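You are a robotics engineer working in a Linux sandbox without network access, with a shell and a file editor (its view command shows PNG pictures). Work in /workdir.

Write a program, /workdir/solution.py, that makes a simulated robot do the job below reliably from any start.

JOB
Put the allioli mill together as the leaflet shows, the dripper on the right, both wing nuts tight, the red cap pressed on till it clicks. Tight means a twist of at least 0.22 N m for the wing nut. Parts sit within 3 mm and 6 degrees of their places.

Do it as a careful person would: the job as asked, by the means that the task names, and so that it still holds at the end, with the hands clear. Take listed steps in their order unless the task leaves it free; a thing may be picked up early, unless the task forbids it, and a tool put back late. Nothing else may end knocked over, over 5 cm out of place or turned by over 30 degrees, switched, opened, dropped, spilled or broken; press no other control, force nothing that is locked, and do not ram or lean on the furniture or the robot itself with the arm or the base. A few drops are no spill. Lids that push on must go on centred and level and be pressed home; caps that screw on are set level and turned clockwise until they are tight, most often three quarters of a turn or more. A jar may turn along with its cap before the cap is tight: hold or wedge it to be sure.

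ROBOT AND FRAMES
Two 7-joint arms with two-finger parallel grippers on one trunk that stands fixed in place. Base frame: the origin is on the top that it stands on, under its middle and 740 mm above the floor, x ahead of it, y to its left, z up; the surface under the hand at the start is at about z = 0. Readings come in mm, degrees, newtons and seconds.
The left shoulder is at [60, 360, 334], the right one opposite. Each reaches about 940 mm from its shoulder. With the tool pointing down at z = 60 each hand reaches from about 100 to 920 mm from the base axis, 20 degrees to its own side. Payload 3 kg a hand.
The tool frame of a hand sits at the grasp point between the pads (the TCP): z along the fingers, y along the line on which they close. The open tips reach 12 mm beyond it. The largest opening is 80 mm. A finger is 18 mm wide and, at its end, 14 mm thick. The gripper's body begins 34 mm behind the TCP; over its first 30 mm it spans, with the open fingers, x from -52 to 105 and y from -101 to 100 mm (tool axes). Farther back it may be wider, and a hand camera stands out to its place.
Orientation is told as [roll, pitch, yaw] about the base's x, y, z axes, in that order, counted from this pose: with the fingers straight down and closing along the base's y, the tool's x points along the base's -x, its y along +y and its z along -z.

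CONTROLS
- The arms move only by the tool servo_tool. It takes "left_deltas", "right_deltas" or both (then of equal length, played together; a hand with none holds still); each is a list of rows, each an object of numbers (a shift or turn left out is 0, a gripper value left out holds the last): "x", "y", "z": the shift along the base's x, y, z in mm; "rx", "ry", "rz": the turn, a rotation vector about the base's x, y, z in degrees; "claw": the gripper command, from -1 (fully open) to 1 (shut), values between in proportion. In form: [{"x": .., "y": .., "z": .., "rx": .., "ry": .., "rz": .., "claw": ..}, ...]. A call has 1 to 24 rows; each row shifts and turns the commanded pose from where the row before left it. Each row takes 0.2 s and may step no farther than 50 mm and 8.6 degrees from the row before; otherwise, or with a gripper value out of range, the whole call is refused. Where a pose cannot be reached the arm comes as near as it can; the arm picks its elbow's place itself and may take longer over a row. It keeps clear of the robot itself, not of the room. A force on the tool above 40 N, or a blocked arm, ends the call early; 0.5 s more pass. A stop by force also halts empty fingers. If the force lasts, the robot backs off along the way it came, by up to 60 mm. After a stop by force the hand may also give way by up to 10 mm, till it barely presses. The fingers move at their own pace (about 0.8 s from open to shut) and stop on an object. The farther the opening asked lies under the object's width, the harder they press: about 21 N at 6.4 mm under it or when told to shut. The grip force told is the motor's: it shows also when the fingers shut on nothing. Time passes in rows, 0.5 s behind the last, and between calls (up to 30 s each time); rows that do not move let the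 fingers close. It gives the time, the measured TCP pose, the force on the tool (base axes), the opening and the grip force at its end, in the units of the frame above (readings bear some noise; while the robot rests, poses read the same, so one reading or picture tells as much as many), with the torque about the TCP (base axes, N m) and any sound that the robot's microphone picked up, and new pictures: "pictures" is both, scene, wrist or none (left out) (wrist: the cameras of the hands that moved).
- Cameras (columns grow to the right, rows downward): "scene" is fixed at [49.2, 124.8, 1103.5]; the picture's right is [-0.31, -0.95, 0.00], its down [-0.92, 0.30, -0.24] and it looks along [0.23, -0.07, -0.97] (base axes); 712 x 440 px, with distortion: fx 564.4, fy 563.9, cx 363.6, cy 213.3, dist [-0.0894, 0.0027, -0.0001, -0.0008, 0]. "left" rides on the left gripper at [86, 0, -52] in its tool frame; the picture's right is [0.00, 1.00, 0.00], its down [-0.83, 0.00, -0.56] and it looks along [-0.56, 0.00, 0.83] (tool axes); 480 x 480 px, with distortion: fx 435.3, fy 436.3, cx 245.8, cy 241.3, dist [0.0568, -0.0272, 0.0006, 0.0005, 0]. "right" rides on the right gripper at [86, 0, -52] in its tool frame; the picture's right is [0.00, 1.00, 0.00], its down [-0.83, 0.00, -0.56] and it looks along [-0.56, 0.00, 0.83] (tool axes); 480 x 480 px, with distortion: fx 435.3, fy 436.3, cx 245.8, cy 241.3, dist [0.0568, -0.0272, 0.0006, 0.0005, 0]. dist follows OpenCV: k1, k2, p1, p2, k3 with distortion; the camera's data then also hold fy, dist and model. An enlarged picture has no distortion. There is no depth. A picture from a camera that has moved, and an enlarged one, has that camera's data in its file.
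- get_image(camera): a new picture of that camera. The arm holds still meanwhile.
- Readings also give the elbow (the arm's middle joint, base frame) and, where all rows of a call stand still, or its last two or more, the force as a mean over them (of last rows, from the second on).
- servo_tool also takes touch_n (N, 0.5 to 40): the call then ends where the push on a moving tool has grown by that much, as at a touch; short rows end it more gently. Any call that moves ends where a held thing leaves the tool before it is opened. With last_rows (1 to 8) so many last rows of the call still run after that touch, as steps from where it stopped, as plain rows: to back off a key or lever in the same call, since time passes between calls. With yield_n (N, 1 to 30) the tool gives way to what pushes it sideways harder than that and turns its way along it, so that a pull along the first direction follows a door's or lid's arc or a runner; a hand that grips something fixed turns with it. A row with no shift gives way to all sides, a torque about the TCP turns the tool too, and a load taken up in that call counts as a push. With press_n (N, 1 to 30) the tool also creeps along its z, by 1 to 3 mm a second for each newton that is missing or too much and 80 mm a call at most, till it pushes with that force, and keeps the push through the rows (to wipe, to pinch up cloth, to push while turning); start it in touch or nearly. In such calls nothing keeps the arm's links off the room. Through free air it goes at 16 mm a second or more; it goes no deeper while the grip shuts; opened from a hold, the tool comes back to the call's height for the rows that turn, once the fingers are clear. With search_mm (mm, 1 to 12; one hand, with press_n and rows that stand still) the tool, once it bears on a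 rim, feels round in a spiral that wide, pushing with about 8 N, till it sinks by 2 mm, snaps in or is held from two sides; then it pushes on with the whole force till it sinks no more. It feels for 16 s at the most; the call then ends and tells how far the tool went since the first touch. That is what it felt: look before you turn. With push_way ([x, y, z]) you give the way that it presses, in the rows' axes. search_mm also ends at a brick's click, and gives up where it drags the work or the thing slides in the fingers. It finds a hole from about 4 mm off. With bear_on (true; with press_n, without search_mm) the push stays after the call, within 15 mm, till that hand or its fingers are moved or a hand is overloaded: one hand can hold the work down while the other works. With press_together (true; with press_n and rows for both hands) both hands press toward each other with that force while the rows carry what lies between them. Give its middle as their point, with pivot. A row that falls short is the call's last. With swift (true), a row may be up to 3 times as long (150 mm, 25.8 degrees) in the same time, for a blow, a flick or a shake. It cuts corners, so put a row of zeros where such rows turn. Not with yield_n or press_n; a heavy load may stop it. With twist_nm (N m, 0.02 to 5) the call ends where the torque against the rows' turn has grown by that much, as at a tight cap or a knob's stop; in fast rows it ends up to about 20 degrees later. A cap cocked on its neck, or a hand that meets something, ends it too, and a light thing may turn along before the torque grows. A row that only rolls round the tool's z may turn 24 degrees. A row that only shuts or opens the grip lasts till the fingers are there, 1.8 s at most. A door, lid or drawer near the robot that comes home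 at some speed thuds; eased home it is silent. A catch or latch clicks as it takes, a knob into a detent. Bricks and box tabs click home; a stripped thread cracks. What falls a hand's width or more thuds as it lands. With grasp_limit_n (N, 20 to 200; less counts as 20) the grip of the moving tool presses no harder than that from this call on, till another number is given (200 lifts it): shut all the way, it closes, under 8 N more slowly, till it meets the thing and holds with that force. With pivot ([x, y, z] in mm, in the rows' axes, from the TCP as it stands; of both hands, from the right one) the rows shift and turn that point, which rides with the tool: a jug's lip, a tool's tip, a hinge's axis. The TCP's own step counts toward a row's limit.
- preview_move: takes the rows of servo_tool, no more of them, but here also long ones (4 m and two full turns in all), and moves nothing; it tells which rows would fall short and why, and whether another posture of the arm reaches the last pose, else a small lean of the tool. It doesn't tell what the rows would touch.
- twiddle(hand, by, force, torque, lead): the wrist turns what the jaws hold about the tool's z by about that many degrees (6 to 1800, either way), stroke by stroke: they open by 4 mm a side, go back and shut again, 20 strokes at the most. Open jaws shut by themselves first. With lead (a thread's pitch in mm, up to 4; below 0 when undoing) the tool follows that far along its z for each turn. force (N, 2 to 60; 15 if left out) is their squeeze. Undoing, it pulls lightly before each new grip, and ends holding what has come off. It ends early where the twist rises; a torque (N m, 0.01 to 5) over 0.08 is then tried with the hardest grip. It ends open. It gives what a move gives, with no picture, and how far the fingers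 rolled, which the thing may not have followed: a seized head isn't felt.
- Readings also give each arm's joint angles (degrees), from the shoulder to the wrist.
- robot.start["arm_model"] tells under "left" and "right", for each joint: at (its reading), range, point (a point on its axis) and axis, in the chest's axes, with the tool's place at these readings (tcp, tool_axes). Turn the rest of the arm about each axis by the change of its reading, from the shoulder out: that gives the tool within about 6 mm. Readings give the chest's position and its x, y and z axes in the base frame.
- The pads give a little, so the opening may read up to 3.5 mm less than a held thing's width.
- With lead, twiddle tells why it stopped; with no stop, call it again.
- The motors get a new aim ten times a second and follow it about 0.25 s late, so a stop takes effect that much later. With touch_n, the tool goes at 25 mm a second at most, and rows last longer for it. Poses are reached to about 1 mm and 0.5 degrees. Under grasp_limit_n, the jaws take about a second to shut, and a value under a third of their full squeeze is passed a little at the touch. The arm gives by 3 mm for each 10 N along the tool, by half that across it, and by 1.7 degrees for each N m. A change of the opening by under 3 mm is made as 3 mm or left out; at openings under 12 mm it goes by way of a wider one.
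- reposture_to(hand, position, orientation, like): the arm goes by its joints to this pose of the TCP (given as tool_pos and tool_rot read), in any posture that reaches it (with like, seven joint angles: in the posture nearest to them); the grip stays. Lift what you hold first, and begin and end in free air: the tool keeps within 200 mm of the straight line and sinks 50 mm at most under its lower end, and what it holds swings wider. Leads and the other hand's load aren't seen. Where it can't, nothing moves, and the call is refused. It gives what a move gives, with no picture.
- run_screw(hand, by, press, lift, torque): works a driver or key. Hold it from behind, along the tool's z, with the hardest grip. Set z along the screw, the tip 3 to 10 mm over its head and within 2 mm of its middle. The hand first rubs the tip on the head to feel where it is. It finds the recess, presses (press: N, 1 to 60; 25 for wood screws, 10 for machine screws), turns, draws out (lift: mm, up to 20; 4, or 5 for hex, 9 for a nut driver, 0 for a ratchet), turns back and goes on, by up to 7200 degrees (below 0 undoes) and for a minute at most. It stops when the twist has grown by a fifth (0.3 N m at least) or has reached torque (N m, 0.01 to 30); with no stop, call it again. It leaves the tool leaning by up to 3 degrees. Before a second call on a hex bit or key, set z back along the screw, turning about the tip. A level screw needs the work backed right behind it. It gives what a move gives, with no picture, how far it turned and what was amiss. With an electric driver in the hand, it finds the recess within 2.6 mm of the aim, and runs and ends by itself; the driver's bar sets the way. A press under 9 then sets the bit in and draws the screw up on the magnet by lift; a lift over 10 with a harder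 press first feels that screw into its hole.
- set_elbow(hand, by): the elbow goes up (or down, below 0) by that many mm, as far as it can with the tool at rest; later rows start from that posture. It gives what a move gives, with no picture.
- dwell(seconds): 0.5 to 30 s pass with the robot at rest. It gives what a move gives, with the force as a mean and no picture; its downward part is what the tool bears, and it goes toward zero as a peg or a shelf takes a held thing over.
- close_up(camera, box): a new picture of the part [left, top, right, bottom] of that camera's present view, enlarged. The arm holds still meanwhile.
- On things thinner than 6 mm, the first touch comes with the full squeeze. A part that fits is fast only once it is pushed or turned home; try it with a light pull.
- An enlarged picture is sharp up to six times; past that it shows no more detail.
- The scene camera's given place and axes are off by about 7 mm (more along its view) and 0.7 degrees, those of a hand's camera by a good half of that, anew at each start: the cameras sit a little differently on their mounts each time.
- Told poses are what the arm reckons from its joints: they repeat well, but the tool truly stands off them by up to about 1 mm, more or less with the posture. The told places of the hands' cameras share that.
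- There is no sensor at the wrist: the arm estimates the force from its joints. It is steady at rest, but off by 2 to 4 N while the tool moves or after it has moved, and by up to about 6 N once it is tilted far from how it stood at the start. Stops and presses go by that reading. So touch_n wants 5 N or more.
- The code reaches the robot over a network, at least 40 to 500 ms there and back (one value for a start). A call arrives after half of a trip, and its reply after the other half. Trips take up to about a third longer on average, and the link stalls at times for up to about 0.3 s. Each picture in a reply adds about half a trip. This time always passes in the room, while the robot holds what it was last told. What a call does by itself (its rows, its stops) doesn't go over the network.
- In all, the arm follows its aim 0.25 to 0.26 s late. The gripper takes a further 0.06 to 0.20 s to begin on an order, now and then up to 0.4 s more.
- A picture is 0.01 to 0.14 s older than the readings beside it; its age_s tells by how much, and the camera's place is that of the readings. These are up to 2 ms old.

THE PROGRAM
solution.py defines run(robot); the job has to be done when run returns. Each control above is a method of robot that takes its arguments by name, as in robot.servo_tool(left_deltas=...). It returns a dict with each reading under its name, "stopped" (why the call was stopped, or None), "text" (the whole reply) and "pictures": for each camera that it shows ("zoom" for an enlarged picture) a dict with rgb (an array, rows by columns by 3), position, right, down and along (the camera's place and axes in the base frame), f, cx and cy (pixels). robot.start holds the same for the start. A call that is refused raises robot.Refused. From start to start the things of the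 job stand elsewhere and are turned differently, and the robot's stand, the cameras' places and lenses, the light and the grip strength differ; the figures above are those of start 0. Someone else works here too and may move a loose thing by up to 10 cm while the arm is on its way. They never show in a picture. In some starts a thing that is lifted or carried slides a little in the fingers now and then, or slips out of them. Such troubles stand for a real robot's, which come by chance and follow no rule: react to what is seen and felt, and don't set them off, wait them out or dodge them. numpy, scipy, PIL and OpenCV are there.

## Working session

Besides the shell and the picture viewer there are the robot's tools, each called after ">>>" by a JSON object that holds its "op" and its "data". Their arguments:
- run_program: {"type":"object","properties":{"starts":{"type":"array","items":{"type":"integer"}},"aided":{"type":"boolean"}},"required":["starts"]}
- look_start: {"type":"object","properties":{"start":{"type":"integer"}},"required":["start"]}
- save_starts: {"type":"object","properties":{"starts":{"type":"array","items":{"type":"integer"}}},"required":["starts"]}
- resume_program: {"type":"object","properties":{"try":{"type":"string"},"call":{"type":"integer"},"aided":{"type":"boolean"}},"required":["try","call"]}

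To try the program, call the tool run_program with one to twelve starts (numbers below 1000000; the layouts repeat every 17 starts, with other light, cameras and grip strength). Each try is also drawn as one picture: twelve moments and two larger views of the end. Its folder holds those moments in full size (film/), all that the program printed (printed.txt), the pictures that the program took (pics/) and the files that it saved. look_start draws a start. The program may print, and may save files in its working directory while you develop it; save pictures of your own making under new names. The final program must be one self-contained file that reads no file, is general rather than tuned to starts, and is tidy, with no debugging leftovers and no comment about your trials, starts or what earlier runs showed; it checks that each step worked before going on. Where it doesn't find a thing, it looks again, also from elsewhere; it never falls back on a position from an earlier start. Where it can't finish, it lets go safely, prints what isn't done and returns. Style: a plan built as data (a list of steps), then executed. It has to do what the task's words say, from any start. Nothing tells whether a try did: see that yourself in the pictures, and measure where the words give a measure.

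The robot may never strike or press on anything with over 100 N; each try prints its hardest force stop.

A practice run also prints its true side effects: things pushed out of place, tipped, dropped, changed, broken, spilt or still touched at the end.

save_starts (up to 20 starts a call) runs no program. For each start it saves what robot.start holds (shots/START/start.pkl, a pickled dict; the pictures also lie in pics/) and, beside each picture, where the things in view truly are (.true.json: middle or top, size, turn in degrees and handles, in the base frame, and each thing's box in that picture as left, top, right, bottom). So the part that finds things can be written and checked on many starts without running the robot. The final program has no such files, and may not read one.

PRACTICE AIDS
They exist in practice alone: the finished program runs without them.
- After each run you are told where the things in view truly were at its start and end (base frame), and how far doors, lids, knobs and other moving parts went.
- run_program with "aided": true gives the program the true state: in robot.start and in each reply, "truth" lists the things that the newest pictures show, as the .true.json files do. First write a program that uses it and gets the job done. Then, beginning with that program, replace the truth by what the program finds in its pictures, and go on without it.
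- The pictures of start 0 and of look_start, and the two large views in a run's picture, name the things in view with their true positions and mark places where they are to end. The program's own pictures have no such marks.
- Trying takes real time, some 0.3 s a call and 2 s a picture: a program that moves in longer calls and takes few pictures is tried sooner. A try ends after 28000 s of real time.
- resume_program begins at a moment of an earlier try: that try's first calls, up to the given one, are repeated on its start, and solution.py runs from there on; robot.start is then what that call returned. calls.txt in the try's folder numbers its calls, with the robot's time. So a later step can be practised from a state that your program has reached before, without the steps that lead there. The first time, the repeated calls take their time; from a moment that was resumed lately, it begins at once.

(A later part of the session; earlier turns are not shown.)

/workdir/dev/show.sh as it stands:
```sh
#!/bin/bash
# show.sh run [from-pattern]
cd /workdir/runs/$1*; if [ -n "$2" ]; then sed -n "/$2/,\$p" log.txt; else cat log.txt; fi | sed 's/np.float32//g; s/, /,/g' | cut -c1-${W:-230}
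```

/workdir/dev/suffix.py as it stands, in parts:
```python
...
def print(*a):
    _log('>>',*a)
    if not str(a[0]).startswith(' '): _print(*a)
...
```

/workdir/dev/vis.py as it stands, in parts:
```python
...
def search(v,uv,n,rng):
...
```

>>> {"op": "run_program", "data": {"starts": [102,103,104,106,108,115], "aided": true}}

```text
start 102: the program ran to its end; ended at 633 s after 383 calls; force stops 0; side effects: none; picture: runs/029_start102/film.png
truly, at the start (base frame, mm): small yellow mortar middle [292.0, 303.0, 31.0], turned -114.0 degrees; splash ring middle [233.0, 464.0, 13.0], turned -101.0 degrees; mill bridge middle [431.0, 369.0, 21.0], turned -94.0 degrees; amber oil dripper middle [392.0, -64.0, 47.0], turned -89.0 degrees; dripper lid middle [287.0, -132.0, 12.0], turned -102.0 degrees; beater middle [393.0, -149.0, 97.0], turned -89.0 degrees; green crank middle [190.0, -218.0, 20.0], turned -143.0 degrees; wing nut middle [262.0, -73.0, 11.0], turned -87.0 degrees; wing nut middle [201.0, -9.0, 11.0], turned -55.0 degrees; red hub cap middle [277.0, -184.0, 9.0], turned -87.0 degrees; allioli mill leaflet middle [588.0, 101.0, 133.0], turned -92.0 degrees; bridge rest middle [431.0, 369.0, 7.0], turned -94.0 degrees; beater holder middle [393.0, -109.0, 49.0], turned -89.0 degrees
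truly, at the end (base frame, mm): small yellow mortar middle [300.0, 100.0, 49.0], turned -145.0 degrees; splash ring middle [300.0, 101.0, 86.0], turned 154.0 degrees; mill bridge middle [300.0, 100.0, 113.0], turned -90.0 degrees; amber oil dripper middle [300.0, 64.0, 129.0], turned -90.0 degrees; dripper lid middle [301.0, 64.0, 164.0], turned -42.0 degrees; beater middle [300.0, 99.0, 119.0], turned -91.0 degrees; green crank middle [301.0, 123.0, 200.0], turned -91.0 degrees; wing nut middle [300.0, 15.0, 131.0], turned 170.0 degrees; wing nut middle [300.0, 185.0, 131.0], turned -133.0 degrees; red hub cap middle [300.0, 99.0, 200.0], turned -58.0 degrees; beater holder middle [393.0, -109.0, 49.0], turned -89.0 degrees; bridge rest middle [431.0, 369.0, 7.0], turned -94.0 degrees
mortar
splash ring
bridge
left wing nut
right wing nut
beater
dripper
dripper lid
crank
red cap

start 103: the program ran to its end; ended at 834 s after 534 calls; force stops 0; side effects: am lid is still touched; picture: runs/029_start103/film.png
truly, at the start (base frame, mm): small yellow mortar middle [189.0, 196.0, 31.0], turned -85.0 degrees; splash ring middle [424.0, 368.0, 13.0], turned -77.0 degrees; mill bridge middle [375.0, 192.0, 21.0], turned -56.0 degrees; amber oil dripper middle [452.0, -174.0, 47.0], turned -118.0 degrees; dripper lid middle [320.0, -280.0, 12.0], turned -88.0 degrees; beater middle [413.0, -249.0, 97.0], turned -118.0 degrees; green crank middle [335.0, -400.0, 20.0], turned -98.0 degrees; wing nut middle [237.0, -196.0, 11.0], turned -94.0 degrees; wing nut middle [185.0, -104.0, 11.0], turned -44.0 degrees; red hub cap middle [225.0, -324.0, 9.0], turned -76.0 degrees; allioli mill leaflet middle [625.0, 46.0, 133.0], turned -90.0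 degrees; beater holder middle [431.0, -214.0, 49.0], turned -118.0 degrees; bridge rest middle [375.0, 192.0, 7.0], turned -56.0 degrees
truly, at the end (base frame, mm): small yellow mortar middle [300.0, 0.0, 49.0], turned -85.0 degrees; splash ring middle [300.0, -1.0, 86.0], turned -122.0 degrees; mill bridge middle [300.0, -1.0, 113.0], turned -90.0 degrees; amber oil dripper middle [300.0, -36.0, 129.0], turned -103.0 degrees; dripper lid middle [319.0, -281.0, 143.0], turned -91.0 degrees; beater middle [300.0, -1.0, 119.0], turned -88.0 degrees; green crank middle [335.0, -400.0, 20.0], turned -98.0 degrees; wing nut middle [300.0, -85.0, 131.0], turned -51.0 degrees; red hub cap middle [225.0, -324.0, 9.0], turned -76.0 degrees; beater holder middle [431.0, -214.0, 49.0], turned -118.0 degrees; allioli mill leaflet middle [625.0, 46.0, 133.0], turned -90.0 degrees
mortar
splash ring
bridge
left wing nut
right wing nut
beater
dripper
dripper lid
there is no free spot for the dripper lid
there is no free spot for the dripper lid
there is no free spot for the dripper lid
there is no free spot for the dripper lid
there is no free spot for the dripper lid
                                                                                              ~~~~~~~~^^^^^^
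  File "solution.py", line 1368, in recover
    hand.move(hand.aim.raised(30), step=10.0)
    ~~~~~~~~~^^^^^^^^^^^^^^^^^^^^^^^^^^^^^^^^
  File "solution.py", line 761, in move
    raise Trouble('the %s hand did not get there' % self.name)
<run_path>.Trouble: the left hand did not get there

start 104: the program ran to its end; ended at 895 s after 472 calls; force stops 0; side effects: none; picture: runs/029_start104/film.png
truly, at the start (base frame, mm): small yellow mortar middle [203.0, 206.0, 31.0], turned -86.0 degrees; splash ring middle [277.0, 366.0, 13.0], turned -86.0 degrees; mill bridge middle [423.0, 317.0, 21.0], turned -93.0 degrees; amber oil dripper middle [417.0, -235.0, 47.0], turned -87.0 degrees; dripper lid middle [306.0, -265.0, 12.0], turned -96.0 degrees; beater middle [422.0, -320.0, 97.0], turned -87.0 degrees; green crank middle [242.0, -388.0, 20.0], turned -106.0 degrees; wing nut middle [252.0, -227.0, 11.0], turned -80.0 degrees; wing nut middle [202.0, -157.0, 11.0], turned -77.0 degrees; red hub cap middle [188.0, -327.0, 9.0], turned -84.0 degrees; beater holder middle [419.0, -280.0, 49.0], turned -87.0 degrees; allioli mill leaflet middle [590.0, 20.0, 133.0], turned -88.0 degrees; bridge rest middle [423.0, 317.0, 7.0], turned -93.0 degrees
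truly, at the end (base frame, mm): small yellow mortar middle [300.0, 0.0, 49.0], turned -86.0 degrees; splash ring middle [300.0, -1.0, 86.0], turned -147.0 degrees; mill bridge middle [300.0, 0.0, 113.0], turned -90.0 degrees; amber oil dripper middle [301.0, -35.0, 129.0], turned -57.0 degrees; dripper lid middle [301.0, -35.0, 164.0], turned -22.0 degrees; beater middle [300.0, 1.0, 119.0], turned -90.0 degrees; green crank middle [301.0, 25.0, 200.0], turned -91.0 degrees; wing nut middle [300.0, -85.0, 131.0], turned -48.0 degrees; wing nut middle [300.0, 85.0, 131.0], turned -10.0 degrees; red hub cap middle [300.0, 1.0, 200.0], turned -115.0 degrees; beater holder middle [419.0, -280.0, 49.0], turned -87.0 degrees; bridge rest middle [423.0, 317.0, 7.0], turned -93.0 degrees
mortar
splash ring
bridge
left wing nut
right wing nut
beater
dripper
dripper lid
crank
red cap
the fingers met something beside the red cap
the fingers met something beside the red cap

start 106: the program ran to its end; ended at 453 s after 287 calls; force stops 2, the hardest at 46 N; side effects: am nut0 is still touched; picture: runs/029_start106/film.png
truly, at the start (base frame, mm): small yellow mortar middle [269.0, 182.0, 31.0], turned -86.0 degrees; splash ring middle [331.0, 390.0, 13.0], turned -57.0 degrees; mill bridge middle [468.0, 299.0, 21.0], turned -87.0 degrees; amber oil dripper middle [430.0, -215.0, 47.0], turned -88.0 degrees; dripper lid middle [326.0, -267.0, 12.0], turned -105.0 degrees; beater middle [433.0, -300.0, 97.0], turned -88.0 degrees; green crank middle [328.0, -372.0, 20.0], turned -143.0 degrees; wing nut middle [146.0, -89.0, 11.0], turned -108.0 degrees; wing nut middle [242.0, -211.0, 11.0], turned -37.0 degrees; red hub cap middle [176.0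, -325.0, 9.0], turned -98.0 degrees; allioli mill leaflet middle [610.0, -56.0, 133.0], turned -92.0 degrees; beater holder middle [431.0, -260.0, 49.0], turned -88.0 degrees; bridge rest middle [468.0, 299.0, 7.0], turned -87.0 degrees
truly, at the end (base frame, mm): small yellow mortar middle [300.0, 0.0, 49.0], turned -85.0 degrees; splash ring middle [301.0, -1.0, 86.0], turned -115.0 degrees; mill bridge middle [300.0, 0.0, 113.0], turned -90.0 degrees; amber oil dripper middle [430.0, -215.0, 47.0], turned -88.0 degrees; beater middle [433.0, -300.0, 97.0], turned -88.0 degrees; wing nut middle [300.0, 86.0, 181.0], turned 30.0 degrees; wing nut middle [300.0, 85.0, 131.0], turned -23.0 degrees; red hub cap middle [176.0, -325.0, 9.0], turned -98.0 degrees; bridge rest middle [469.0, 299.0, 7.0], turned -87.0 degrees; allioli mill leaflet middle [610.0, -56.0, 133.0], turned -92.0 degrees; beater holder middle [431.0, -260.0, 49.0], turned -88.0 degrees
mortar
splash ring
bridge
left wing nut
the wing nut cannot be taken upright
the right hand was stopped: stopped in row 1 (right hand): the held thing left the tool; the commanded pose is now the measured one
the wing nut is out of reach
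the wing nut does not go into its place
the wing nut does not go into its place
the right hand was stopped: stopped in row 1 (right hand): the force on the tool passed its limit at 46 N (the readings are from after the stop); the commanded pose is now the measured one
line 1448, in run
    fitter.perform(step)
    ~~~~~~~~~~~~~~^^^^^^
  File "solution.py", line 1535, in _pf
    _dump(self,step.name); r=_perform(self,step); _dump(self,"after_"+step.name)
                             ~~~~~~~~^^^^^^^^^^^
  File "solution.py", line 1357, in perform
    raise Trouble('the %s could not be fitted' % step.name)
<run_path>.Trouble: the left wing nut could not be fitted

start 108: the program ran to its end; ended at 805 s after 475 calls; force stops 0; side effects: am cap is still touched; picture: runs/029_start108/film.png
truly, at the start (base frame, mm): small yellow mortar middle [298.0, 211.0, 31.0], turned -81.0 degrees; splash ring middle [326.0, 369.0, 13.0], turned -85.0 degrees; mill bridge middle [464.0, 301.0, 21.0], turned -81.0 degrees; amber oil dripper middle [421.0, -166.0, 47.0], turned -98.0 degrees; dripper lid middle [328.0, -272.0, 12.0], turned -105.0 degrees; beater middle [409.0, -250.0, 97.0], turned -98.0 degrees; green crank middle [323.0, -365.0, 20.0], turned -96.0 degrees; wing nut middle [188.0, -139.0, 11.0], turned -131.0 degrees; wing nut middle [298.0, -178.0, 11.0], turned -91.0 degrees; red hub cap middle [138.0, -268.0, 9.0], turned -93.0 degrees; allioli mill leaflet middle [593.0, -43.0, 133.0], turned -86.0 degrees; beater holder middle [415.0, -211.0, 49.0], turned -98.0 degrees; bridge rest middle [464.0, 301.0, 7.0], turned -81.0 degrees
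truly, at the end (base frame, mm): small yellow mortar middle [300.0, 1.0, 49.0], turned -92.0 degrees; splash ring middle [300.0, 0.0, 86.0], turned -144.0 degrees; mill bridge middle [300.0, -1.0, 113.0], turned -90.0 degrees; amber oil dripper middle [301.0, -36.0, 129.0], turned -99.0 degrees; dripper lid middle [301.0, -36.0, 164.0], turned 14.0 degrees; beater middle [300.0, -1.0, 119.0], turned -90.0 degrees; green crank middle [300.0, 25.0, 198.0], turned -90.0 degrees; wing nut middle [300.0, 85.0, 131.0], turned -38.0 degrees; wing nut middle [300.0, -85.0, 131.0], turned -61.0 degrees; red hub cap middle [132.0, -258.0, 24.0], turned -92.0 degrees; beater holder middle [415.0, -211.0, 49.0], turned -98.0 degrees; bridge rest middle [464.0, 301.0, 7.0], turned -81.0 degrees
mortar
splash ring
bridge
left wing nut
the wing nut cannot be taken upright
right wing nut
beater
dripper
dripper lid
crank
red cap
there is no free spot for the red cap
                                                                                             ~~~~~~~~^^^^^^
  File "solution.py", line 1368, in recover
    hand.move(hand.aim.raised(30), step=10.0)
    ~~~~~~~~~^^^^^^^^^^^^^^^^^^^^^^^^^^^^^^^^
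  File "solution.py", line 761, in move
    raise Trouble('the %s hand did not get there' % self.name)
<run_path>.Trouble: the right hand did not get there

start 115: the program ran to its end; ended at 767 s after 436 calls; force stops 0; side effects: none; picture: runs/029_start115/film.png
truly, at the start (base frame, mm): small yellow mortar middle [325.0, 192.0, 31.0], turned -84.0 degrees; splash ring middle [268.0, 387.0, 13.0], turned -85.0 degrees; mill bridge middle [484.0, 281.0, 21.0], turned -86.0 degrees; amber oil dripper middle [419.0, -185.0, 47.0], turned -93.0 degrees; dripper lid middle [285.0, -211.0, 12.0], turned -74.0 degrees; beater middle [415.0, -270.0, 97.0], turned -93.0 degrees; green crank middle [197.0, -285.0, 20.0], turned -111.0 degrees; wing nut middle [149.0, -50.0, 11.0], turned -125.0 degrees; wing nut middle [432.0, -108.0, 11.0], turned -51.0 degrees; red hub cap middle [364.0, -357.0, 9.0], turned -99.0 degrees; bridge rest middle [484.0, 281.0, 7.0], turned -86.0 degrees; allioli mill leaflet middle [573.0, -47.0, 133.0], turned -90.0 degrees; beater holder middle [417.0, -230.0, 49.0], turned -93.0 degrees
truly, at the end (base frame, mm): small yellow mortar middle [300.0, 0.0, 49.0], turned -99.0 degrees; splash ring middle [301.0, 0.0, 86.0], turned -158.0 degrees; mill bridge middle [300.0, 0.0, 113.0], turned -90.0 degrees; amber oil dripper middle [300.0, -35.0, 129.0], turned -48.0 degrees; dripper lid middle [300.0, -35.0, 164.0], turned -58.0 degrees; beater middle [301.0, 1.0, 119.0], turned -84.0 degrees; green crank middle [298.0, 25.0, 200.0], turned -84.0 degrees; wing nut middle [300.0, 85.0, 131.0], turned 57.0 degrees; wing nut middle [300.0, -85.0, 131.0], turned 161.0 degrees; red hub cap middle [301.0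, 1.0, 200.0], turned -48.0 degrees; beater holder middle [417.0, -230.0, 49.0], turned -93.0 degrees; bridge rest middle [484.0, 281.0, 7.0], turned -86.0 degrees
mortar
splash ring
bridge
left wing nut
right wing nut
beater
dripper
dripper lid
crank
red cap
```

```bash
cd /workdir && W=250 dev/show.sh 029_start106 "left wing nut" | grep -v "preview" | awk 'NR<=75' | cut -c1-215
```

```text
[104   140] >> left wing nut
[106   144]     servo l 14  [380.8,300.3,410.2] [-0.1,34.2,0.1] F [-0.2,-1.1,-1.9] Mz 0.06 op 69.9 [23,-19,-13,125,2,107,12]  
[107   144]   fit f027 HOLDER p [433.5,-259.6,0.0] yaw -88.4 tilt 0.0 d [-0.1,0.2,0.0] [0.0,0.0,-0.3] sup 0.92 n 251
[107   144]   fit f028 BEATER p [434.2,-299.7,15.0] yaw -85.9 tilt 0.0 d [-0.0,0.0,0.0] [0.0,0.0,-3.9] sup 0.87 n 364
[107   144]   fit f029 DRIPPER p [431.7,-214.6,16.0] yaw 0.0 tilt 0.0 d [0.0,0.1,0.0] [0.0,0.0,0.0] sup 0.97 n 178
[107   144]   fit f030 LID p [328.0,-267.2,0.0] yaw 0.0 tilt 0.0 d [-0.1,-0.0,0.0] [0.0,0.0,0.0] sup 0.88 n 267
[107   144]   fit f031 CRANK p [311.2,-386.9,0.0] yaw -143.0 tilt 0.0 d [-0.1,-0.1,0.0] [0.0,0.0,-0.3] sup 0.77 n 383
[107   144]   fit f032 NUT p [147.9,-89.8,0.0] yaw 72.9 tilt 0.0 d [0.1,-0.0,0.0] [0.0,0.0,0.1] sup 0.92 n 203
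[107   144]   fit f033 NUT p [243.2,-210.9,0.0] yaw 142.9 tilt 0.0 d [0.2,-0.2,0.0] [0.0,0.0,0.4] sup 0.87 n 226
[107   144]   fit f034 CAP p [178.2,-325.9,0.0] yaw 0.0 tilt 0.0 d [0.1,0.2,0.0] [0.0,0.0,0.0] sup 0.78 n 150
[107   144]   fit f035 NUT p [147.9,-89.8,0.0] yaw 73.0 tilt 0.0 d [-0.0,0.0,0.0] [0.0,0.0,0.1] sup 0.91 n 203
[109   146]     servo l 1  [380.9,300.2,410.0] [0.0,34.3,0.0] F [-0.3,-1.0,-2.0] Mz 0.06 op 32.7   
[110   149]     servo l 15  [149.9,-105.0,73.7] [-0.4,15.0,-77.2] F [0.3,-0.8,1.2] Mz 0.07 op 32.7 [61,22,17,131,-9,43,8]  
[110   149]  approach ('wing nut','left','pinch',1,'yaw',-77,'lean',15,'open',33,'room 18.9 strain 0.00') 1.3s
[111   149]   fit f036 NUT p [147.6,-89.6,0.0] yaw 72.6 tilt 0.0 d [0.1,0.3,0.0] [0.0,0.0,-0.5] sup 0.87 n 207
[112   151]     servo l 4 {'touch_n': 8.0} [149.5,-100.1,54.5] [0.1,14.8,-77.5] F [-0.4,-1.3,2.1] Mz 0.09 op 32.7   
[113   153]     servo l 9 {'touch_n': 8.0} [147.8,-90.0,15.3] [0.1,14.8,-77.5] F [-1.2,-0.5,2.7] Mz 0.11 op 32.7 [62,29,15,132,-13,35,11]  
[114   153]   fit f037 NUT p [147.8,-89.5,0.0] yaw 72.5 tilt 0.0 d [0.2,-0.2,0.0] [0.0,0.0,-0.0] sup 0.84 n 156
[115   154]     servo l 1  [147.9,-90.1,15.5] [0.1,14.8,-77.5] F [-1.2,-0.6,2.8] Mz 0.12 op 32.7   
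[116   155]     servo l 1  [147.9,-90.1,15.5] [0.1,14.8,-77.5] F [-1.2,-0.6,2.6] Mz 0.12 op 32.7   
[117   156]     servo l 1  [148.2,-89.1,16.0] [-0.1,15.3,-77.6] F [-1.3,-1.1,0.9] Mz 0.1 op 32.7   
[118   157]     servo l 1  [148.3,-89.1,15.9] [-0.1,15.2,-77.6] F [-1.4,-1.4,0.9] Mz 0.11 op 15.2   
[119   158]     servo l 2  [147.9,-88.9,28.0] [-0.1,15.2,-77.6] F [-1.1,-0.6,0.6] Mz 0.13 op 15.2   
[121   166]     servo l 23  [461.1,99.1,29.5] [-0.1,15.0,12.5] F [-0.7,-2.5,-0.3] Mz 0.08 op 15.2 [33,27,-1,131,20,34,26]  
[123   166]   fit f038 NUT p [462.5,99.6,13.5] yaw 170.2 tilt 0.3 d [1.2,0.2,-0.1] [-0.1,-0.0,7.6] sup 0.77 n 227
[124   169]     servo l 8 {'touch_n': 6.0} [461.2,99.1,16.0] [-0.1,15.0,12.5] F [0.6,-2.1,1.9] Mz 0.13 op 15.2   
[125   170]     servo l 1  [460.4,99.4,15.8] [0.1,15.5,12.5] F [-0.3,-2.1,1.2] Mz 0.14 op 33.4   
[126   171]     servo l 2  [463.9,100.0,29.5] [0.1,15.5,12.5] F [-0.1,-2.0,-1.3] Mz -0.01 op 33.4   
[127   172]     servo l 2  [476.0,103.0,73.2] [0.0,15.3,12.6] F [-0.7,-2.2,-1.1] Mz 0.02 op 33.4   
[129   175]     servo l 11  [381.2,300.1,409.7] [0.2,33.8,0.3] F [-0.7,-0.5,-0.4] Mz 0.13 op 33.4 [23,-20,-14,125,2,107,12]  
[130   175]   fit f039 HOLDER p [433.4,-259.6,0.0] yaw -88.2 tilt 0.0 d [0.0,-0.0,0.0] [0.0,0.0,0.2] sup 0.91 n 251
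[130   175]   fit f040 BEATER p [434.3,-299.7,15.0] yaw -88.5 tilt 0.0 d [0.0,0.0,0.0] [0.0,0.0,-2.6] sup 0.86 n 367
[130   175]   fit f041 DRIPPER p [431.8,-214.6,16.0] yaw 0.0 tilt 0.0 d [0.1,-0.0,0.0] [0.0,0.0,0.0] sup 0.98 n 178
[130   175]   fit f042 LID p [328.0,-267.2,0.0] yaw 0.0 tilt 0.0 d [0.0,0.0,0.0] [0.0,0.0,0.0] sup 0.80 n 267
[130   175]   fit f043 CRANK p [311.5,-387.1,0.0] yaw -142.5 tilt 0.0 d [-0.1,0.4,0.0] [0.0,0.0,0.5] sup 0.80 n 383
[130   175]   fit f044 NUT p [243.4,-211.1,0.0] yaw 142.3 tilt 0.0 d [-0.3,0.0,0.0] [0.0,0.0,-0.6] sup 0.88 n 230
[130   175]   fit f045 CAP p [178.2,-325.9,0.0] yaw 0.0 tilt 0.0 d [-0.0,-0.0,0.0] [0.0,0.0,0.0] sup 0.79 n 150
[130   175]   fit f046 NUT p [461.2,100.0,0.0] yaw 170.2 tilt 0.0 d [0.0,0.0,0.0] [0.0,0.0,0.0] sup 0.00 n 0
[130   175]   fit f047 NUT p [243.4,-211.1,0.0] yaw 142.4 tilt 0.0 d [0.0,-0.0,0.0] [0.0,0.0,0.0] sup 0.87 n 230
[132   177]     servo l 1  [381.4,299.8,409.7] [-0.1,34.0,0.1] F [-0.2,-0.9,0.0] Mz 0.14 op 30.4   
[133   181]     servo l 16  [243.8,-211.8,75.4] [-0.1,-0.1,-52.5] F [0.0,-1.7,0.4] Mz 0.14 op 30.4 [58,32,14,116,-13,33,29]  
[133   181]  approach ('wing nut','left','pinch',0,'yaw',-53,'lean',0,'open',31,'room 22.4 strain 0.48') 1.4s
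[134   181]   fit f048 NUT p [242.9,-210.7,0.0] yaw 143.6 tilt 0.0 d [0.7,0.0,0.0] [0.0,0.0,1.2] sup 0.88 n 199
[135   183]     servo l 5 {'touch_n': 8.0} [243.7,-210.7,54.3] [0.0,0.0,-51.5] F [0.3,-0.8,0.7] Mz 0.15 op 30.4   
[136   185]     servo l 9 {'touch_n': 8.0} [243.8,-211.0,13.8] [0.0,0.0,-51.5] F [0.7,-3.4,0.8] Mz 0.15 op 30.4 [60,40,11,113,-16,28,31]  
[137   185]   fit f049 NUT p [242.9,-211.0,0.0] yaw 143.0 tilt 0.0 d [-0.2,0.3,0.0] [0.0,0.0,-0.6] sup 0.79 n 170
[138   186]     servo l 1  [243.0,-211.2,13.9] [0.0,0.0,-52.0] F [0.4,-2.8,0.6] Mz 0.1 op 30.4   
[139   187]     servo l 1  [243.2,-211.1,13.8] [0.0,0.0,-52.0] F [0.4,-2.7,0.6] Mz 0.1 op 15.6   
[140   188]     servo l 3  [243.2,-211.1,26.2] [0.0,0.0,-52.0] F [-0.5,-1.4,-2.0] Mz 0.09 op 15.6   
[142   194]     servo l 17  [462.1,-75.6,27.2] [0.1,-0.3,8.0] F [-0.3,0.5,-0.2] Mz 0.05 op 15.6 [47,37,1,116,-2,27,56]  
[144   194]   fit f050 NUT p [462.0,-75.1,13.5] yaw -154.6 tilt 0.4 d [0.2,0.5,0.1] [-0.3,-0.1,2.3] sup 0.72 n 226
[145   197]     servo l 8 {'touch_n': 6.0} [461.8,-75.2,13.7] [0.2,0.2,8.0] F [-1.2,-1.2,1.5] Mz 0.09 op 15.6   
[146   198]     servo l 1  [461.8,-75.3,12.5] [0.2,0.2,8.0] F [-0.4,-1.5,0.4] Mz 0.07 op 30.8   
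[147   199]     servo l 2  [462.0,-75.2,27.5] [0.2,0.2,8.0] F [-0.2,-0.6,-0.7] Mz 0.0 op 30.8   
[148   200]     servo l 2  [462.0,-75.0,72.8] [0.2,0.1,7.9] F [0.1,-0.3,0.1] Mz -0.07 op 30.8   
[150   203]     servo l 14  [381.2,299.7,410.0] [-0.1,34.0,0.0] F [0.1,-0.1,1.0] Mz 0.15 op 30.8 [22,-19,-13,125,2,107,11]  
[151   203]   fit f051 HOLDER p [433.5,-259.6,0.0] yaw -88.3 tilt 0.0 d [-0.0,0.1,0.0] [0.0,0.0,-0.1] sup 0.92 n 250
[151   203]   fit f052 BEATER p [434.3,-299.7,15.0] yaw -88.0 tilt 0.0 d [-0.0,-0.0,0.0] [0.0,0.0,0.4] sup 0.87 n 364
[151   203]   fit f053 DRIPPER p [431.8,-214.6,16.0] yaw 0.0 tilt 0.0 d [-0.0,-0.0,0.0] [0.0,0.0,0.0] sup 0.98 n 178
[151   203]   fit f054 LID p [328.0,-267.2,0.0] yaw 0.0 tilt 0.0 d [-0.0,-0.0,0.0] [0.0,0.0,0.0] sup 0.87 n 267
[151   203]   fit f055 CRANK p [311.4,-387.1,0.0] yaw -142.3 tilt 0.0 d [0.1,-0.0,0.0] [0.0,0.0,0.3] sup 0.79 n 383
[151   203]   fit f056 NUT p [462.0,-74.6,0.0] yaw -155.4 tilt 0.0 d [-0.9,-0.1,0.0] [0.0,0.0,-0.8] sup 0.87 n 187
[151   203]   fit f057 CAP p [178.2,-325.8,0.0] yaw 0.0 tilt 0.0 d [0.0,0.1,0.0] [0.0,0.0,0.0] sup 0.78 n 150
[151   203]   fit f058 NUT p [461.2,100.0,0.0] yaw 170.2 tilt 0.0 d [0.0,0.0,0.0] [0.0,0.0,0.0] sup 0.00 n 0
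[151   203]   fit f059 NUT p [462.0,-74.6,0.0] yaw -155.4 tilt 0.0 d [0.0,-0.0,0.0] [0.0,0.0,0.0] sup 0.87 n 187
[153   205]     servo r 1  [381.2,-300.1,410.5] [0.0,34.2,-0.1] F [-1.3,0.7,0.4] Mz 0.27 op 30.8   
[154   208]     servo r 12  [460.6,-75.4,74.7] [0.1,0.4,9.6] F [-0.9,1.4,1.7] Mz -0.09 op 30.8 [17,20,16,138,-13,24,35]  
[154   208]  approach ('wing nut','right','pinch',0,'yaw',10,'lean',0,'open',31,'room 16.7 strain 0.00') 1.2s
[155   208]   fit f060 NUT p [462.4,-75.4,0.0] yaw -155.7 tilt 0.0 d [-0.0,0.9,0.0] [0.0,0.0,-0.2] sup 0.94 n 199
[156   210]     servo r 5 {'touch_n': 8.0} [461.9,-75.5,54.4] [0.0,0.1,9.3] F [-0.7,0.3,1.0] Mz 0.01 op 30.8   
[157   213]     servo r 9 {'touch_n': 8.0} [462.1,-75.0,13.7] [0.0,0.1,9.2] F [-1.0,-0.2,2.0] Mz 0.11 op 30.8 [22,30,10,135,-19,16,40]  
[158   213]   fit f061 NUT p [461.9,-75.6,0.0] yaw -156.2 tilt 0.0 d [0.6,-0.0,0.0] [0.0,0.0,-0.6] sup 0.76 n 161
[159   214]     servo r 1  [462.2,-76.4,13.8] [0.0,0.1,8.7] F [-1.1,0.1,1.9] Mz -0.09 op 30.8   
[160   214]     servo r 1  [462.2,-76.3,13.8] [0.0,0.1,8.7] F [-1.2,0.0,1.8] Mz -0.09 op 30.8   
[161   215]     servo r 1  [461.0,-75.4,13.8] [0.0,0.1,8.7] F [-0.9,0.5,1.5] Mz -0.11 op 30.8   
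```

```bash
cd /workdir && cat > dev/brief.sh <<'E'
#!/bin/bash
# brief.sh run from-call to-call : log without the routine refresh fits
cd /workdir/runs/$1*; python - "$2" "${3:-9999}" <<'P'
import sys,re,os
a,b=int(sys.argv[1]),int(sys.argv[2]); W=int(os.environ.get('W',200)); L=[l.rstrip() for l in open('log.txt')]
out=[]; calls={}
for l in L:
    m=re.match(r'\[\s*(\d+)',l)
    if m and ' fit f' in l: calls[m.group(1)]=calls.get(m.group(1),0)+1
c=0
for l in L:
    m=re.match(r'\[\s*(\d+)',l); c=int(m.group(1)) if m else c
    if not a<=c<=b: continue
    if ' fit f' in l and calls[m.group(1)]>3 and float(re.search(r'sup (\S+)',l).group(1))>0.6: continue
    if re.search(r'servo . [1-9] +\[',l) and 'STOP' not in l and not os.environ.get('ALL'): continue
    print(re.sub(r' +',' ',l.replace(', ',','))[:W])
P
E
chmod +x dev/brief.sh; dev/brief.sh 029_start106 162 215
```

```text
[163 218] >> the wing nut cannot be taken upright
[163 218] RECOVER; last text: []
[165 220] TRUTH []
[167 223] servo r 13 [300.4,85.6,160.5] [0.2,0.1,0.3] F [-0.4,-0.4,3.3] Mz -0.02 op 15.2 [31,10,30,136,-8,35,67]
[169 223] fit f062 NUT p [301.4,85.4,145.6] yaw -156.0 tilt 0.5 d [0.9,-0.2,-0.5] [0.2,-0.4,8.6] sup 0.87 n 219
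[169 223] fit f063 BASE p [301.8,0.1,0.1] yaw -89.8 tilt 0.0 d [0.3,0.1,0.0] [0.0,0.0,0.0] sup 0.89 n 174
[172 228] servo r 6 {'touch_n': 6.0} [300.9,85.3,140.8] [-0.3,0.6,-8.4] F [-0.3,0.9,2.1] Mz -0.03 op 15.2 STOP stopped in row 6 (right hand): touch
[172 228] >> short -0.2
[173 231] servo r 10 [301.3,84.6,137.1] [0.1,0.0,-164.5] F [-1.6,-0.6,2.1] Mz -0.04 op 52.4 [0,24,60,134,-36,38,-109]
[174 236] servo r 18 {'twist_nm': 0.45} [301.5,85.9,137.3] [0.3,-0.2,-4.0] F [-2.8,1.2,0.8] Mz 0.07 op 21.7 [34,13,26,136,-11,32,73]
[175 239] servo r 11 [301.6,85.5,137.7] [0.0,0.2,-142.9] F [-1.0,1.1,0.0] Mz 0.05 op 51.7 [-3,27,62,134,-39,39,-128]
[176 244] servo r 20 {'twist_nm': 0.45} [301.9,85.7,137.5] [0.1,0.1,-4.2] F [-1.5,1.9,0.0] Mz -0.02 op 20.9 [35,13,26,136,-10,32,73]
[177 247] servo r 11 [301.2,85.4,137.7] [0.1,0.1,-143.3] F [-0.1,1.3,0.6] Mz -0.01 op 51.7 [-3,26,62,134,-38,39,-128]
[178 252] servo r 20 {'twist_nm': 0.45} [301.5,85.8,137.6] [0.0,0.1,-3.7] F [-1.6,1.7,0.2] Mz 0.02 op 20.9 [35,13,26,136,-10,33,72]
[179 255] servo r 11 [301.8,84.8,137.1] [0.0,0.0,-143.2] F [-0.5,0.9,1.3] Mz -0.1 op 52.1 [-2,26,62,134,-38,39,-129]
[180 260] servo r 20 {'twist_nm': 0.45} [301.5,85.6,136.9] [-0.1,0.0,-3.7] F [0.0,1.6,0.7] Mz -0.01 op 21.7 [36,13,25,136,-11,32,73]
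[181 264] servo r 11 [301.6,85.0,137.7] [0.0,0.0,-143.3] F [-0.3,0.9,0.9] Mz 0.01 op 51.7 [-2,26,62,134,-37,39,-129]
[182 268] servo r 20 {'twist_nm': 0.45} [301.1,85.4,137.3] [0.2,0.0,-3.6] F [-2.1,3.6,1.0] Mz -0.01 op 22.0 [36,13,25,136,-10,32,72]
[183 272] servo r 11 [301.6,84.9,137.4] [0.0,0.2,-142.9] F [-1.5,1.6,0.8] Mz -0.06 op 52.1 [-2,26,61,134,-37,39,-130]
[184 277] servo r 20 {'twist_nm': 0.45} [301.3,85.8,137.7] [-0.1,0.1,-4.0] F [-3.7,2.3,-0.6] Mz 0.04 op 21.7 [36,13,25,136,-10,33,73]
[185 280] servo r 11 [301.6,85.0,137.4] [0.0,0.1,-143.4] F [-0.1,0.2,-0.2] Mz -0.04 op 51.7 [-1,25,61,134,-37,38,-130]
[186 285] servo r 20 {'twist_nm': 0.45} [301.2,85.6,137.3] [0.0,0.0,-3.9] F [-1.2,3.2,0.5] Mz 0.04 op 21.3 [36,13,24,136,-10,32,73]
[187 288] servo r 11 [301.4,84.9,137.3] [0.0,0.3,-143.0] F [-0.1,1.0,1.1] Mz 0.0 op 52.1 [-1,25,61,134,-37,38,-130]
[188 294] servo r 20 {'twist_nm': 0.45} [301.4,85.8,137.3] [-0.1,0.1,-4.1] F [-0.2,1.7,1.9] Mz -0.04 op 21.7 [36,13,24,136,-10,33,73]
[189 297] servo r 11 [301.2,84.9,137.3] [0.0,0.2,-143.2] F [-1.7,0.5,0.7] Mz -0.11 op 51.7 [-1,25,60,134,-36,38,-130]
[190 302] servo r 20 {'twist_nm': 0.45} [301.4,85.7,137.2] [0.0,0.0,-3.9] F [-2.9,2.1,-0.6] Mz 0.24 op 20.9 [36,13,24,136,-10,32,72]
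[191 306] servo r 11 [302.0,85.3,137.0] [-0.4,0.0,-143.1] F [-1.1,1.3,1.7] Mz 0.0 op 51.7 [-1,25,60,134,-36,38,-130]
[192 311] servo r 20 {'twist_nm': 0.45} [301.8,85.8,137.1] [0.2,0.0,-4.1] F [-1.5,1.7,2.2] Mz 0.11 op 20.9 [37,13,24,136,-10,32,72]
[193 314] servo r 11 [301.7,85.0,137.2] [0.1,0.3,-143.2] F [-0.8,0.8,1.9] Mz 0.12 op 52.1 [0,24,60,134,-36,38,-130]
[194 319] servo r 20 {'twist_nm': 0.45} [302.1,85.4,137.1] [-0.1,0.0,-3.6] F [-0.5,0.2,0.6] Mz 0.05 op 21.3 [37,13,24,136,-10,33,72]
[195 322] servo r 11 [301.9,84.9,137.2] [0.0,0.4,-142.9] F [1.3,1.8,0.6] Mz -0.04 op 52.4 [0,24,60,135,-36,38,-130]
[196 328] servo r 20 {'twist_nm': 0.45} [302.2,85.0,137.3] [0.0,-0.1,-3.7] F [-0.5,1.2,1.3] Mz 0.02 op 21.3 [37,13,24,136,-10,32,72]
[197 331] servo r 11 [301.1,85.0,136.9] [-0.2,-0.2,-143.3] F [-1.0,0.5,0.3] Mz 0.03 op 52.1 [0,24,60,134,-35,38,-131]
[198 334] servo r 20 {'twist_nm': 0.45} [301.0,85.1,136.9] [0.1,-0.2,116.9] F [-0.6,-0.2,1.1] Mz 0.41 op 21.7 [18,16,42,136,-19,34,-42] STOP stopped in row 11 (right hand): the torque grew by the amou
[199 335] servo r 1 [300.9,85.1,136.9] [0.1,-0.2,113.6] F [1.3,0.4,0.3] Mz 0.58 op 20.9 STOP stopped in row 1 (right hand): the held thing left the tool; the commanded pose is now the measured one
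[199 335] >> the right hand was stopped: stopped in row 1 (right hand): the held thing left the tool; the commanded pose is now the measured one
[199 335] RECOVER; last text: ["ht_elbow: [181.9,-262.0,621.1] | right joints allow a turn about the tool's z of: [170.0,-200.0] | chest position: [-0.1,0.1,334.1] | chest axes: [[1.0,0.0,0.0],[0.0,1.
[201 338] TRUTH []
[203 342] servo r 17 [381.6,-299.5,409.8] [-0.1,34.0,0.0] F [0.2,1.0,-0.2] Mz 0.32 op 30.8 [-16,-20,20,125,8,108,2]
[204 342] fit f069 NUT p [462.1,-75.5,0.0] yaw -156.3 tilt 0.0 d [-0.2,0.0,0.0] [0.0,0.0,-0.1] sup 0.00 n 202
[204 342] seek wing nut [([501.4,-156.5,0.0],78,np.float32(0.44))] 0.3s
[204 342] fit f071 NUT p [461.2,100.0,0.0] yaw 170.2 tilt 0.0 d [0.0,0.0,0.0] [0.0,0.0,0.0] sup 0.00 n 0
[204 342] >> the wing nut is out of reach
[204 342] RECOVER; last text: []
[204 342] TRUTH []
[205 342] fit f079 NUT p [461.2,100.0,0.0] yaw 170.2 tilt 0.0 d [0.0,0.0,0.0] [0.0,0.0,0.0] sup 0.00 n 0
[205 342] fit f080 NUT p [504.2,-157.5,0.0] yaw 76.3 tilt 0.0 d [-1.1,-2.1,0.0] [0.0,0.0,-4.5] sup 0.51 n 17
[207 345] fit f084 NUT p [501.3,-155.6,0.0] yaw 82.3 tilt 0.0 d [0.3,1.1,0.0] [0.0,0.0,1.5] sup 0.25 n 203
[207 345] seek wing nut [] 0.2s
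[207 345] fit f086 NUT p [461.2,100.0,0.0] yaw 170.2 tilt 0.0 d [0.0,0.0,0.0] [0.0,0.0,0.0] sup 0.00 n 0
[207 345] fit f087 NUT p [501.3,-155.7,0.0] yaw 82.4 tilt 0.0 d [0.1,1.1,0.0] [0.0,0.0,1.6] sup 0.24 n 203
[209 348] fit f093 NUT p [514.6,-158.1,0.0] yaw 78.8 tilt 0.0 d [-0.0,-12.4,0.0] [0.0,0.0,-2.0] sup 0.49 n 161
[209 348] seek wing nut [] 0.2s
[209 348] fit f095 NUT p [461.2,100.0,0.0] yaw 170.2 tilt 0.0 d [0.0,0.0,0.0] [0.0,0.0,0.0] sup 0.00 n 0
[209 348] fit f096 NUT p [503.1,-157.7,0.0] yaw 86.7 tilt 0.0 d [-1.5,-0.9,0.0] [0.0,0.0,6.0] sup 0.27 n 184
[211 351] fit f101 NUT p [514.6,-159.2,0.0] yaw 81.9 tilt 0.0 d [-1.2,-12.6,0.0] [0.0,0.0,1.1] sup 0.49 n 178
[211 351] seek wing nut [] 0.2s
[214 356] servo r 11 [461.2,100.5,74.0] [0.1,0.1,-24.3] F [-0.9,1.1,1.6] Mz -0.1 op 30.8 [28,35,21,113,-20,36,87]
[214 356] approach ('wing nut','right','pinch',0,'yaw',-24,'lean',0,'open',31,'room 25.0 strain 0.04') 1.3s
[215 356] fit f103 NUT p [461.0,99.1,0.0] yaw 171.1 tilt 0.0 d [0.1,1.0,0.0] [0.0,0.0,0.4] sup 0.87 n 198
```

```bash
cd /workdir && grep -n "dripper lid\|red cap" runs/029_start103/log.txt runs/029_start108/log.txt runs/029_start104/log.txt | cut -c1-60 | head -20; c=$(grep -m1 ">> dripper lid" runs/029_start103/log.txt | sed 's/\[ *\([0-9]*\).*/\1/'); ALL=1 W=240 dev/brief.sh 029_start103 $((c+3)) $((c+20)); c=$(grep -m1 ">> red cap" runs/029_start108/log.txt | sed 's/\[ *\([0-9]*\).*/\1/'); ALL=1 W=240 dev/brief.sh 029_start108 $((c+3)) $((c+22))
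```

```text
runs/029_start103/log.txt:30:[ 32    60]   seek dripper lid 
runs/029_start103/log.txt:33:[ 32    60]   seek red cap [([2
runs/029_start103/log.txt:353:[308   674] >> dripper lid
runs/029_start103/log.txt:363:[315   689]  approach ('drippe
runs/029_start103/log.txt:413:[364   701] >> there is no fre
runs/029_start103/log.txt:458:[406   728] >> there is no fre
runs/029_start103/log.txt:503:[448   754] >> there is no fre
runs/029_start103/log.txt:548:[490   780] >> there is no fre
runs/029_start103/log.txt:593:[532   807] >> there is no fre
runs/029_start103/log.txt:606:<run_path>.Trouble: there is n
runs/029_start108/log.txt:30:[ 32    49]   seek dripper lid 
runs/029_start108/log.txt:33:[ 32    49]   seek red cap [([1
runs/029_start108/log.txt:448:[349   649] >> dripper lid
runs/029_start108/log.txt:457:[355   659]  approach ('drippe
runs/029_start108/log.txt:492:[383   699]  approach ('drippe
runs/029_start108/log.txt:561:[446   779] >> red cap
runs/029_start108/log.txt:580:[464   791]  approach ('red ca
runs/029_start108/log.txt:590:[473   801] >> there is no fre
runs/029_start108/log.txt:603:<run_path>.Trouble: there is n
runs/029_start104/log.txt:30:[ 32    57]   seek dripper lid 
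[311 681] set_e r 0 {'hand': 'right','by': 400} [378.4,-299.4,410.7] [0.0,34.2,0.2] F [-1.9,-0.3,2.2] Mz 0.06 op 55.7 [-133,24,146,126,-2,107,19] right hand out of reach,approached as far as the arm can: row 1
[314 684] servo l 1 [378.1,300.1,410.1] [-0.3,34.2,-0.4] F [-1.5,-0.4,-1.5] Mz 0.18 op 28.2
[315 689] servo l 17 [318.3,-280.5,83.1] [0.1,0.4,-15.0] F [-0.8,-0.4,-1.2] Mz -0.04 op 28.2 [51,45,20,92,-19,46,64]
[315 689] approach ('dripper lid','left','pinch',0,'yaw',-15,'lean',0,'open',29,'room 20.1 strain 0.76') 1.7s
[316 689] fit f100 LID p [319.9,-281.2,0.0] yaw 0.0 tilt 0.0 d [1.0,-0.4,0.0] [0.0,0.0,0.0] sup 0.90 n 246
[317 691] servo l 4 {'touch_n': 8.0} [320.2,-281.0,62.9] [0.1,-0.1,-15.0] F [-1.4,-0.8,-2.0] Mz 0.13 op 28.2
[318 694] servo l 8 {'touch_n': 8.0} [319.0,-281.3,23.3] [0.1,-0.1,-15.0] F [-0.8,-1.0,-0.6] Mz -0.01 op 28.2
[319 694] fit f101 LID p [319.9,-281.1,0.0] yaw 0.0 tilt 0.0 d [-0.0,0.1,0.0] [0.0,0.0,0.0] sup 0.83 n 196
[320 696] servo l 1 [319.1,-281.3,23.5] [0.0,-0.1,-15.0] F [-0.8,-0.9,-0.6] Mz 0.0 op 28.2
[321 697] servo l 1 [320.5,-280.7,23.6] [0.0,-0.1,-15.0] F [-0.6,-1.1,-0.2] Mz 0.01 op 28.2
[322 698] servo l 1 [320.4,-280.7,23.6] [0.0,-0.1,-15.0] F [-0.5,-1.0,-0.1] Mz -0.02 op 28.2
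[323 700] servo l 1 [320.4,-280.7,23.5] [0.0,-0.1,-15.0] F [-0.6,-1.0,-0.1] Mz 0.01 op 11.4
[324 701] servo l 3 [320.1,-281.1,35.5] [0.0,-0.1,-15.0] F [-0.2,0.5,-1.7] Mz 0.0 op 11.4
[325 701] preview left left hand would fall short: row 2,3,4 (row 2: the arm would meet the other arm; short by 248.0 mm and 30.0 degrees; another posture of the arm reaches the last pose)
[326 701] preview left left hand would fall short: row 1,2,3,4 (row 1: the arm would meet the other arm; short by 23.0 mm and 0.0 degrees; another posture of the arm reaches the last pose)
[327 701] preview left left hand would fall short: row 1,2,3,4,5 (row 1: the arm would meet the other arm; short by 23.0 mm and 0.0 degrees; another posture of the arm reaches the last pose
[328 701] preview left left hand would fall short: row 1,2,3,4,5 (row 1: the arm would meet the other arm; short by 43.0 mm and 0.0 degrees; another posture of the arm reaches the last pose
[449 784] fit f206 HOLDER p [415.3,-209.8,0.0] yaw -98.4 tilt 0.0 d [0.1,0.5,0.0] [0.0,0.0,-0.4] sup 0.93 n 303
[449 784] fit f207 CAP p [139.2,-267.9,0.0] yaw 0.0 tilt 0.0 d [0.3,-0.1,0.0] [0.0,0.0,0.0] sup 0.77 n 151
[449 784] fit f208 CAP p [139.3,-267.9,0.0] yaw 0.0 tilt 0.0 d [0.0,0.0,0.0] [0.0,0.0,0.0] sup 0.79 n 151
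[450 784] preview right right hand would fall short: row 5 (row 5: the arm would meet the robot's body; short by 5.0 mm and 0.0 degrees; no clear posture reaches the last pose from here; it does
[451 784] preview right right hand would fall short: row 5 (row 5: the arm would meet the robot's body; short by 5.0 mm and 0.0 degrees; no clear posture reaches the last pose from here; it does
[452 784] preview left left hand would fall short: row 6 (row 6: the arm would meet the robot's body; short by 49.0 mm and 0.0 degrees; no clear posture reaches the last pose from here; it does
[453 784] preview left left hand would fall short: row 6 (row 6: the arm would meet the robot's body; short by 49.0 mm and 0.0 degrees; no clear posture reaches the last pose from here; it does
[454 784] preview left left hand would fall short: row 6 (row 6: the arm would meet the robot's body; short by 53.0 mm and 0.0 degrees; no clear posture reaches the last pose from here; it does
[455 784] preview left left hand would fall short: row 6 (row 6: the arm would meet the robot's body; short by 53.0 mm and 0.0 degrees; no clear posture reaches the last pose from here; it does
[456 784] preview right right hand would fall short: row 5 (row 5: the arm would meet the robot's body; short by 7.0 mm and 0.0 degrees; no clear posture reaches the last pose from here; it does
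[457 784] preview right right hand would fall short: row 5 (row 5: the arm would meet the robot's body; short by 7.0 mm and 0.0 degrees; no clear posture reaches the last pose from here; it does
[458 784] preview right right hand would fall short: row 5 (row 5: the arm would meet the robot's body; short by 8.0 mm and 0.0 degrees; no clear posture reaches the last pose from here; it does
[459 784] preview right right hand would fall short: row 5 (row 5: the arm would meet the robot's body; short by 8.0 mm and 0.0 degrees; no clear posture reaches the last pose from here; it does
[460 784] preview right right hand would fall short: row 5 (row 5: the arm would meet the robot's body; short by 8.0 mm and 0.0 degrees; no clear posture reaches the last pose from here; it does
[461 784] preview right right hand would fall short: row 5 (row 5: the arm would meet the robot's body; short by 8.0 mm and 0.0 degrees; no clear posture reaches the last pose from here; it does
[463 788] servo r 1 [380.6,-299.2,409.4] [0.0,33.9,0.0] F [1.2,1.1,-2.0] Mz 0.05 op 55.5 head pan,tilt: [6.2,64.7]
[464 791] servo r 11 [176.0,-232.8,50.8] [-0.1,55.3,29.7] F [0.6,-1.1,-1.3] Mz -0.14 op 55.5 [23,17,15,158,4,60,6] head pan,tilt: [6.2,64.7]
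[464 791] approach ('red cap','right','pinch',0,'yaw',30,'lean',55,'open',56.0,'room 7.5 strain 0.43') 6.0s
[465 791] fit f209 CAP p [139.1,-268.1,0.0] yaw 0.0 tilt 0.0 d [-0.2,-0.2,0.0] [0.0,0.0,0.0] sup 0.96 n 148
[466 793] servo r 5 {'touch_n': 8.0} [162.1,-241.3,39.1] [-0.1,55.1,29.7] F [-0.3,0.3,1.3] Mz 0.06 op 55.5 head pan,tilt: [6.2,64.7]
[467 796] servo r 9 {'touch_n': 8.0} [133.2,-257.7,17.0] [0.0,55.1,30.2] F [1.6,-2.0,-0.6] Mz -0.24 op 55.5 [24,22,15,164,4,49,6] head pan,tilt: [6.2,64.7]
[468 796] fit f210 CAP p [139.4,-268.1,0.0] yaw 0.0 tilt 0.0 d [0.3,0.0,0.0] [0.0,0.0,0.0] sup 0.95 n 107
```

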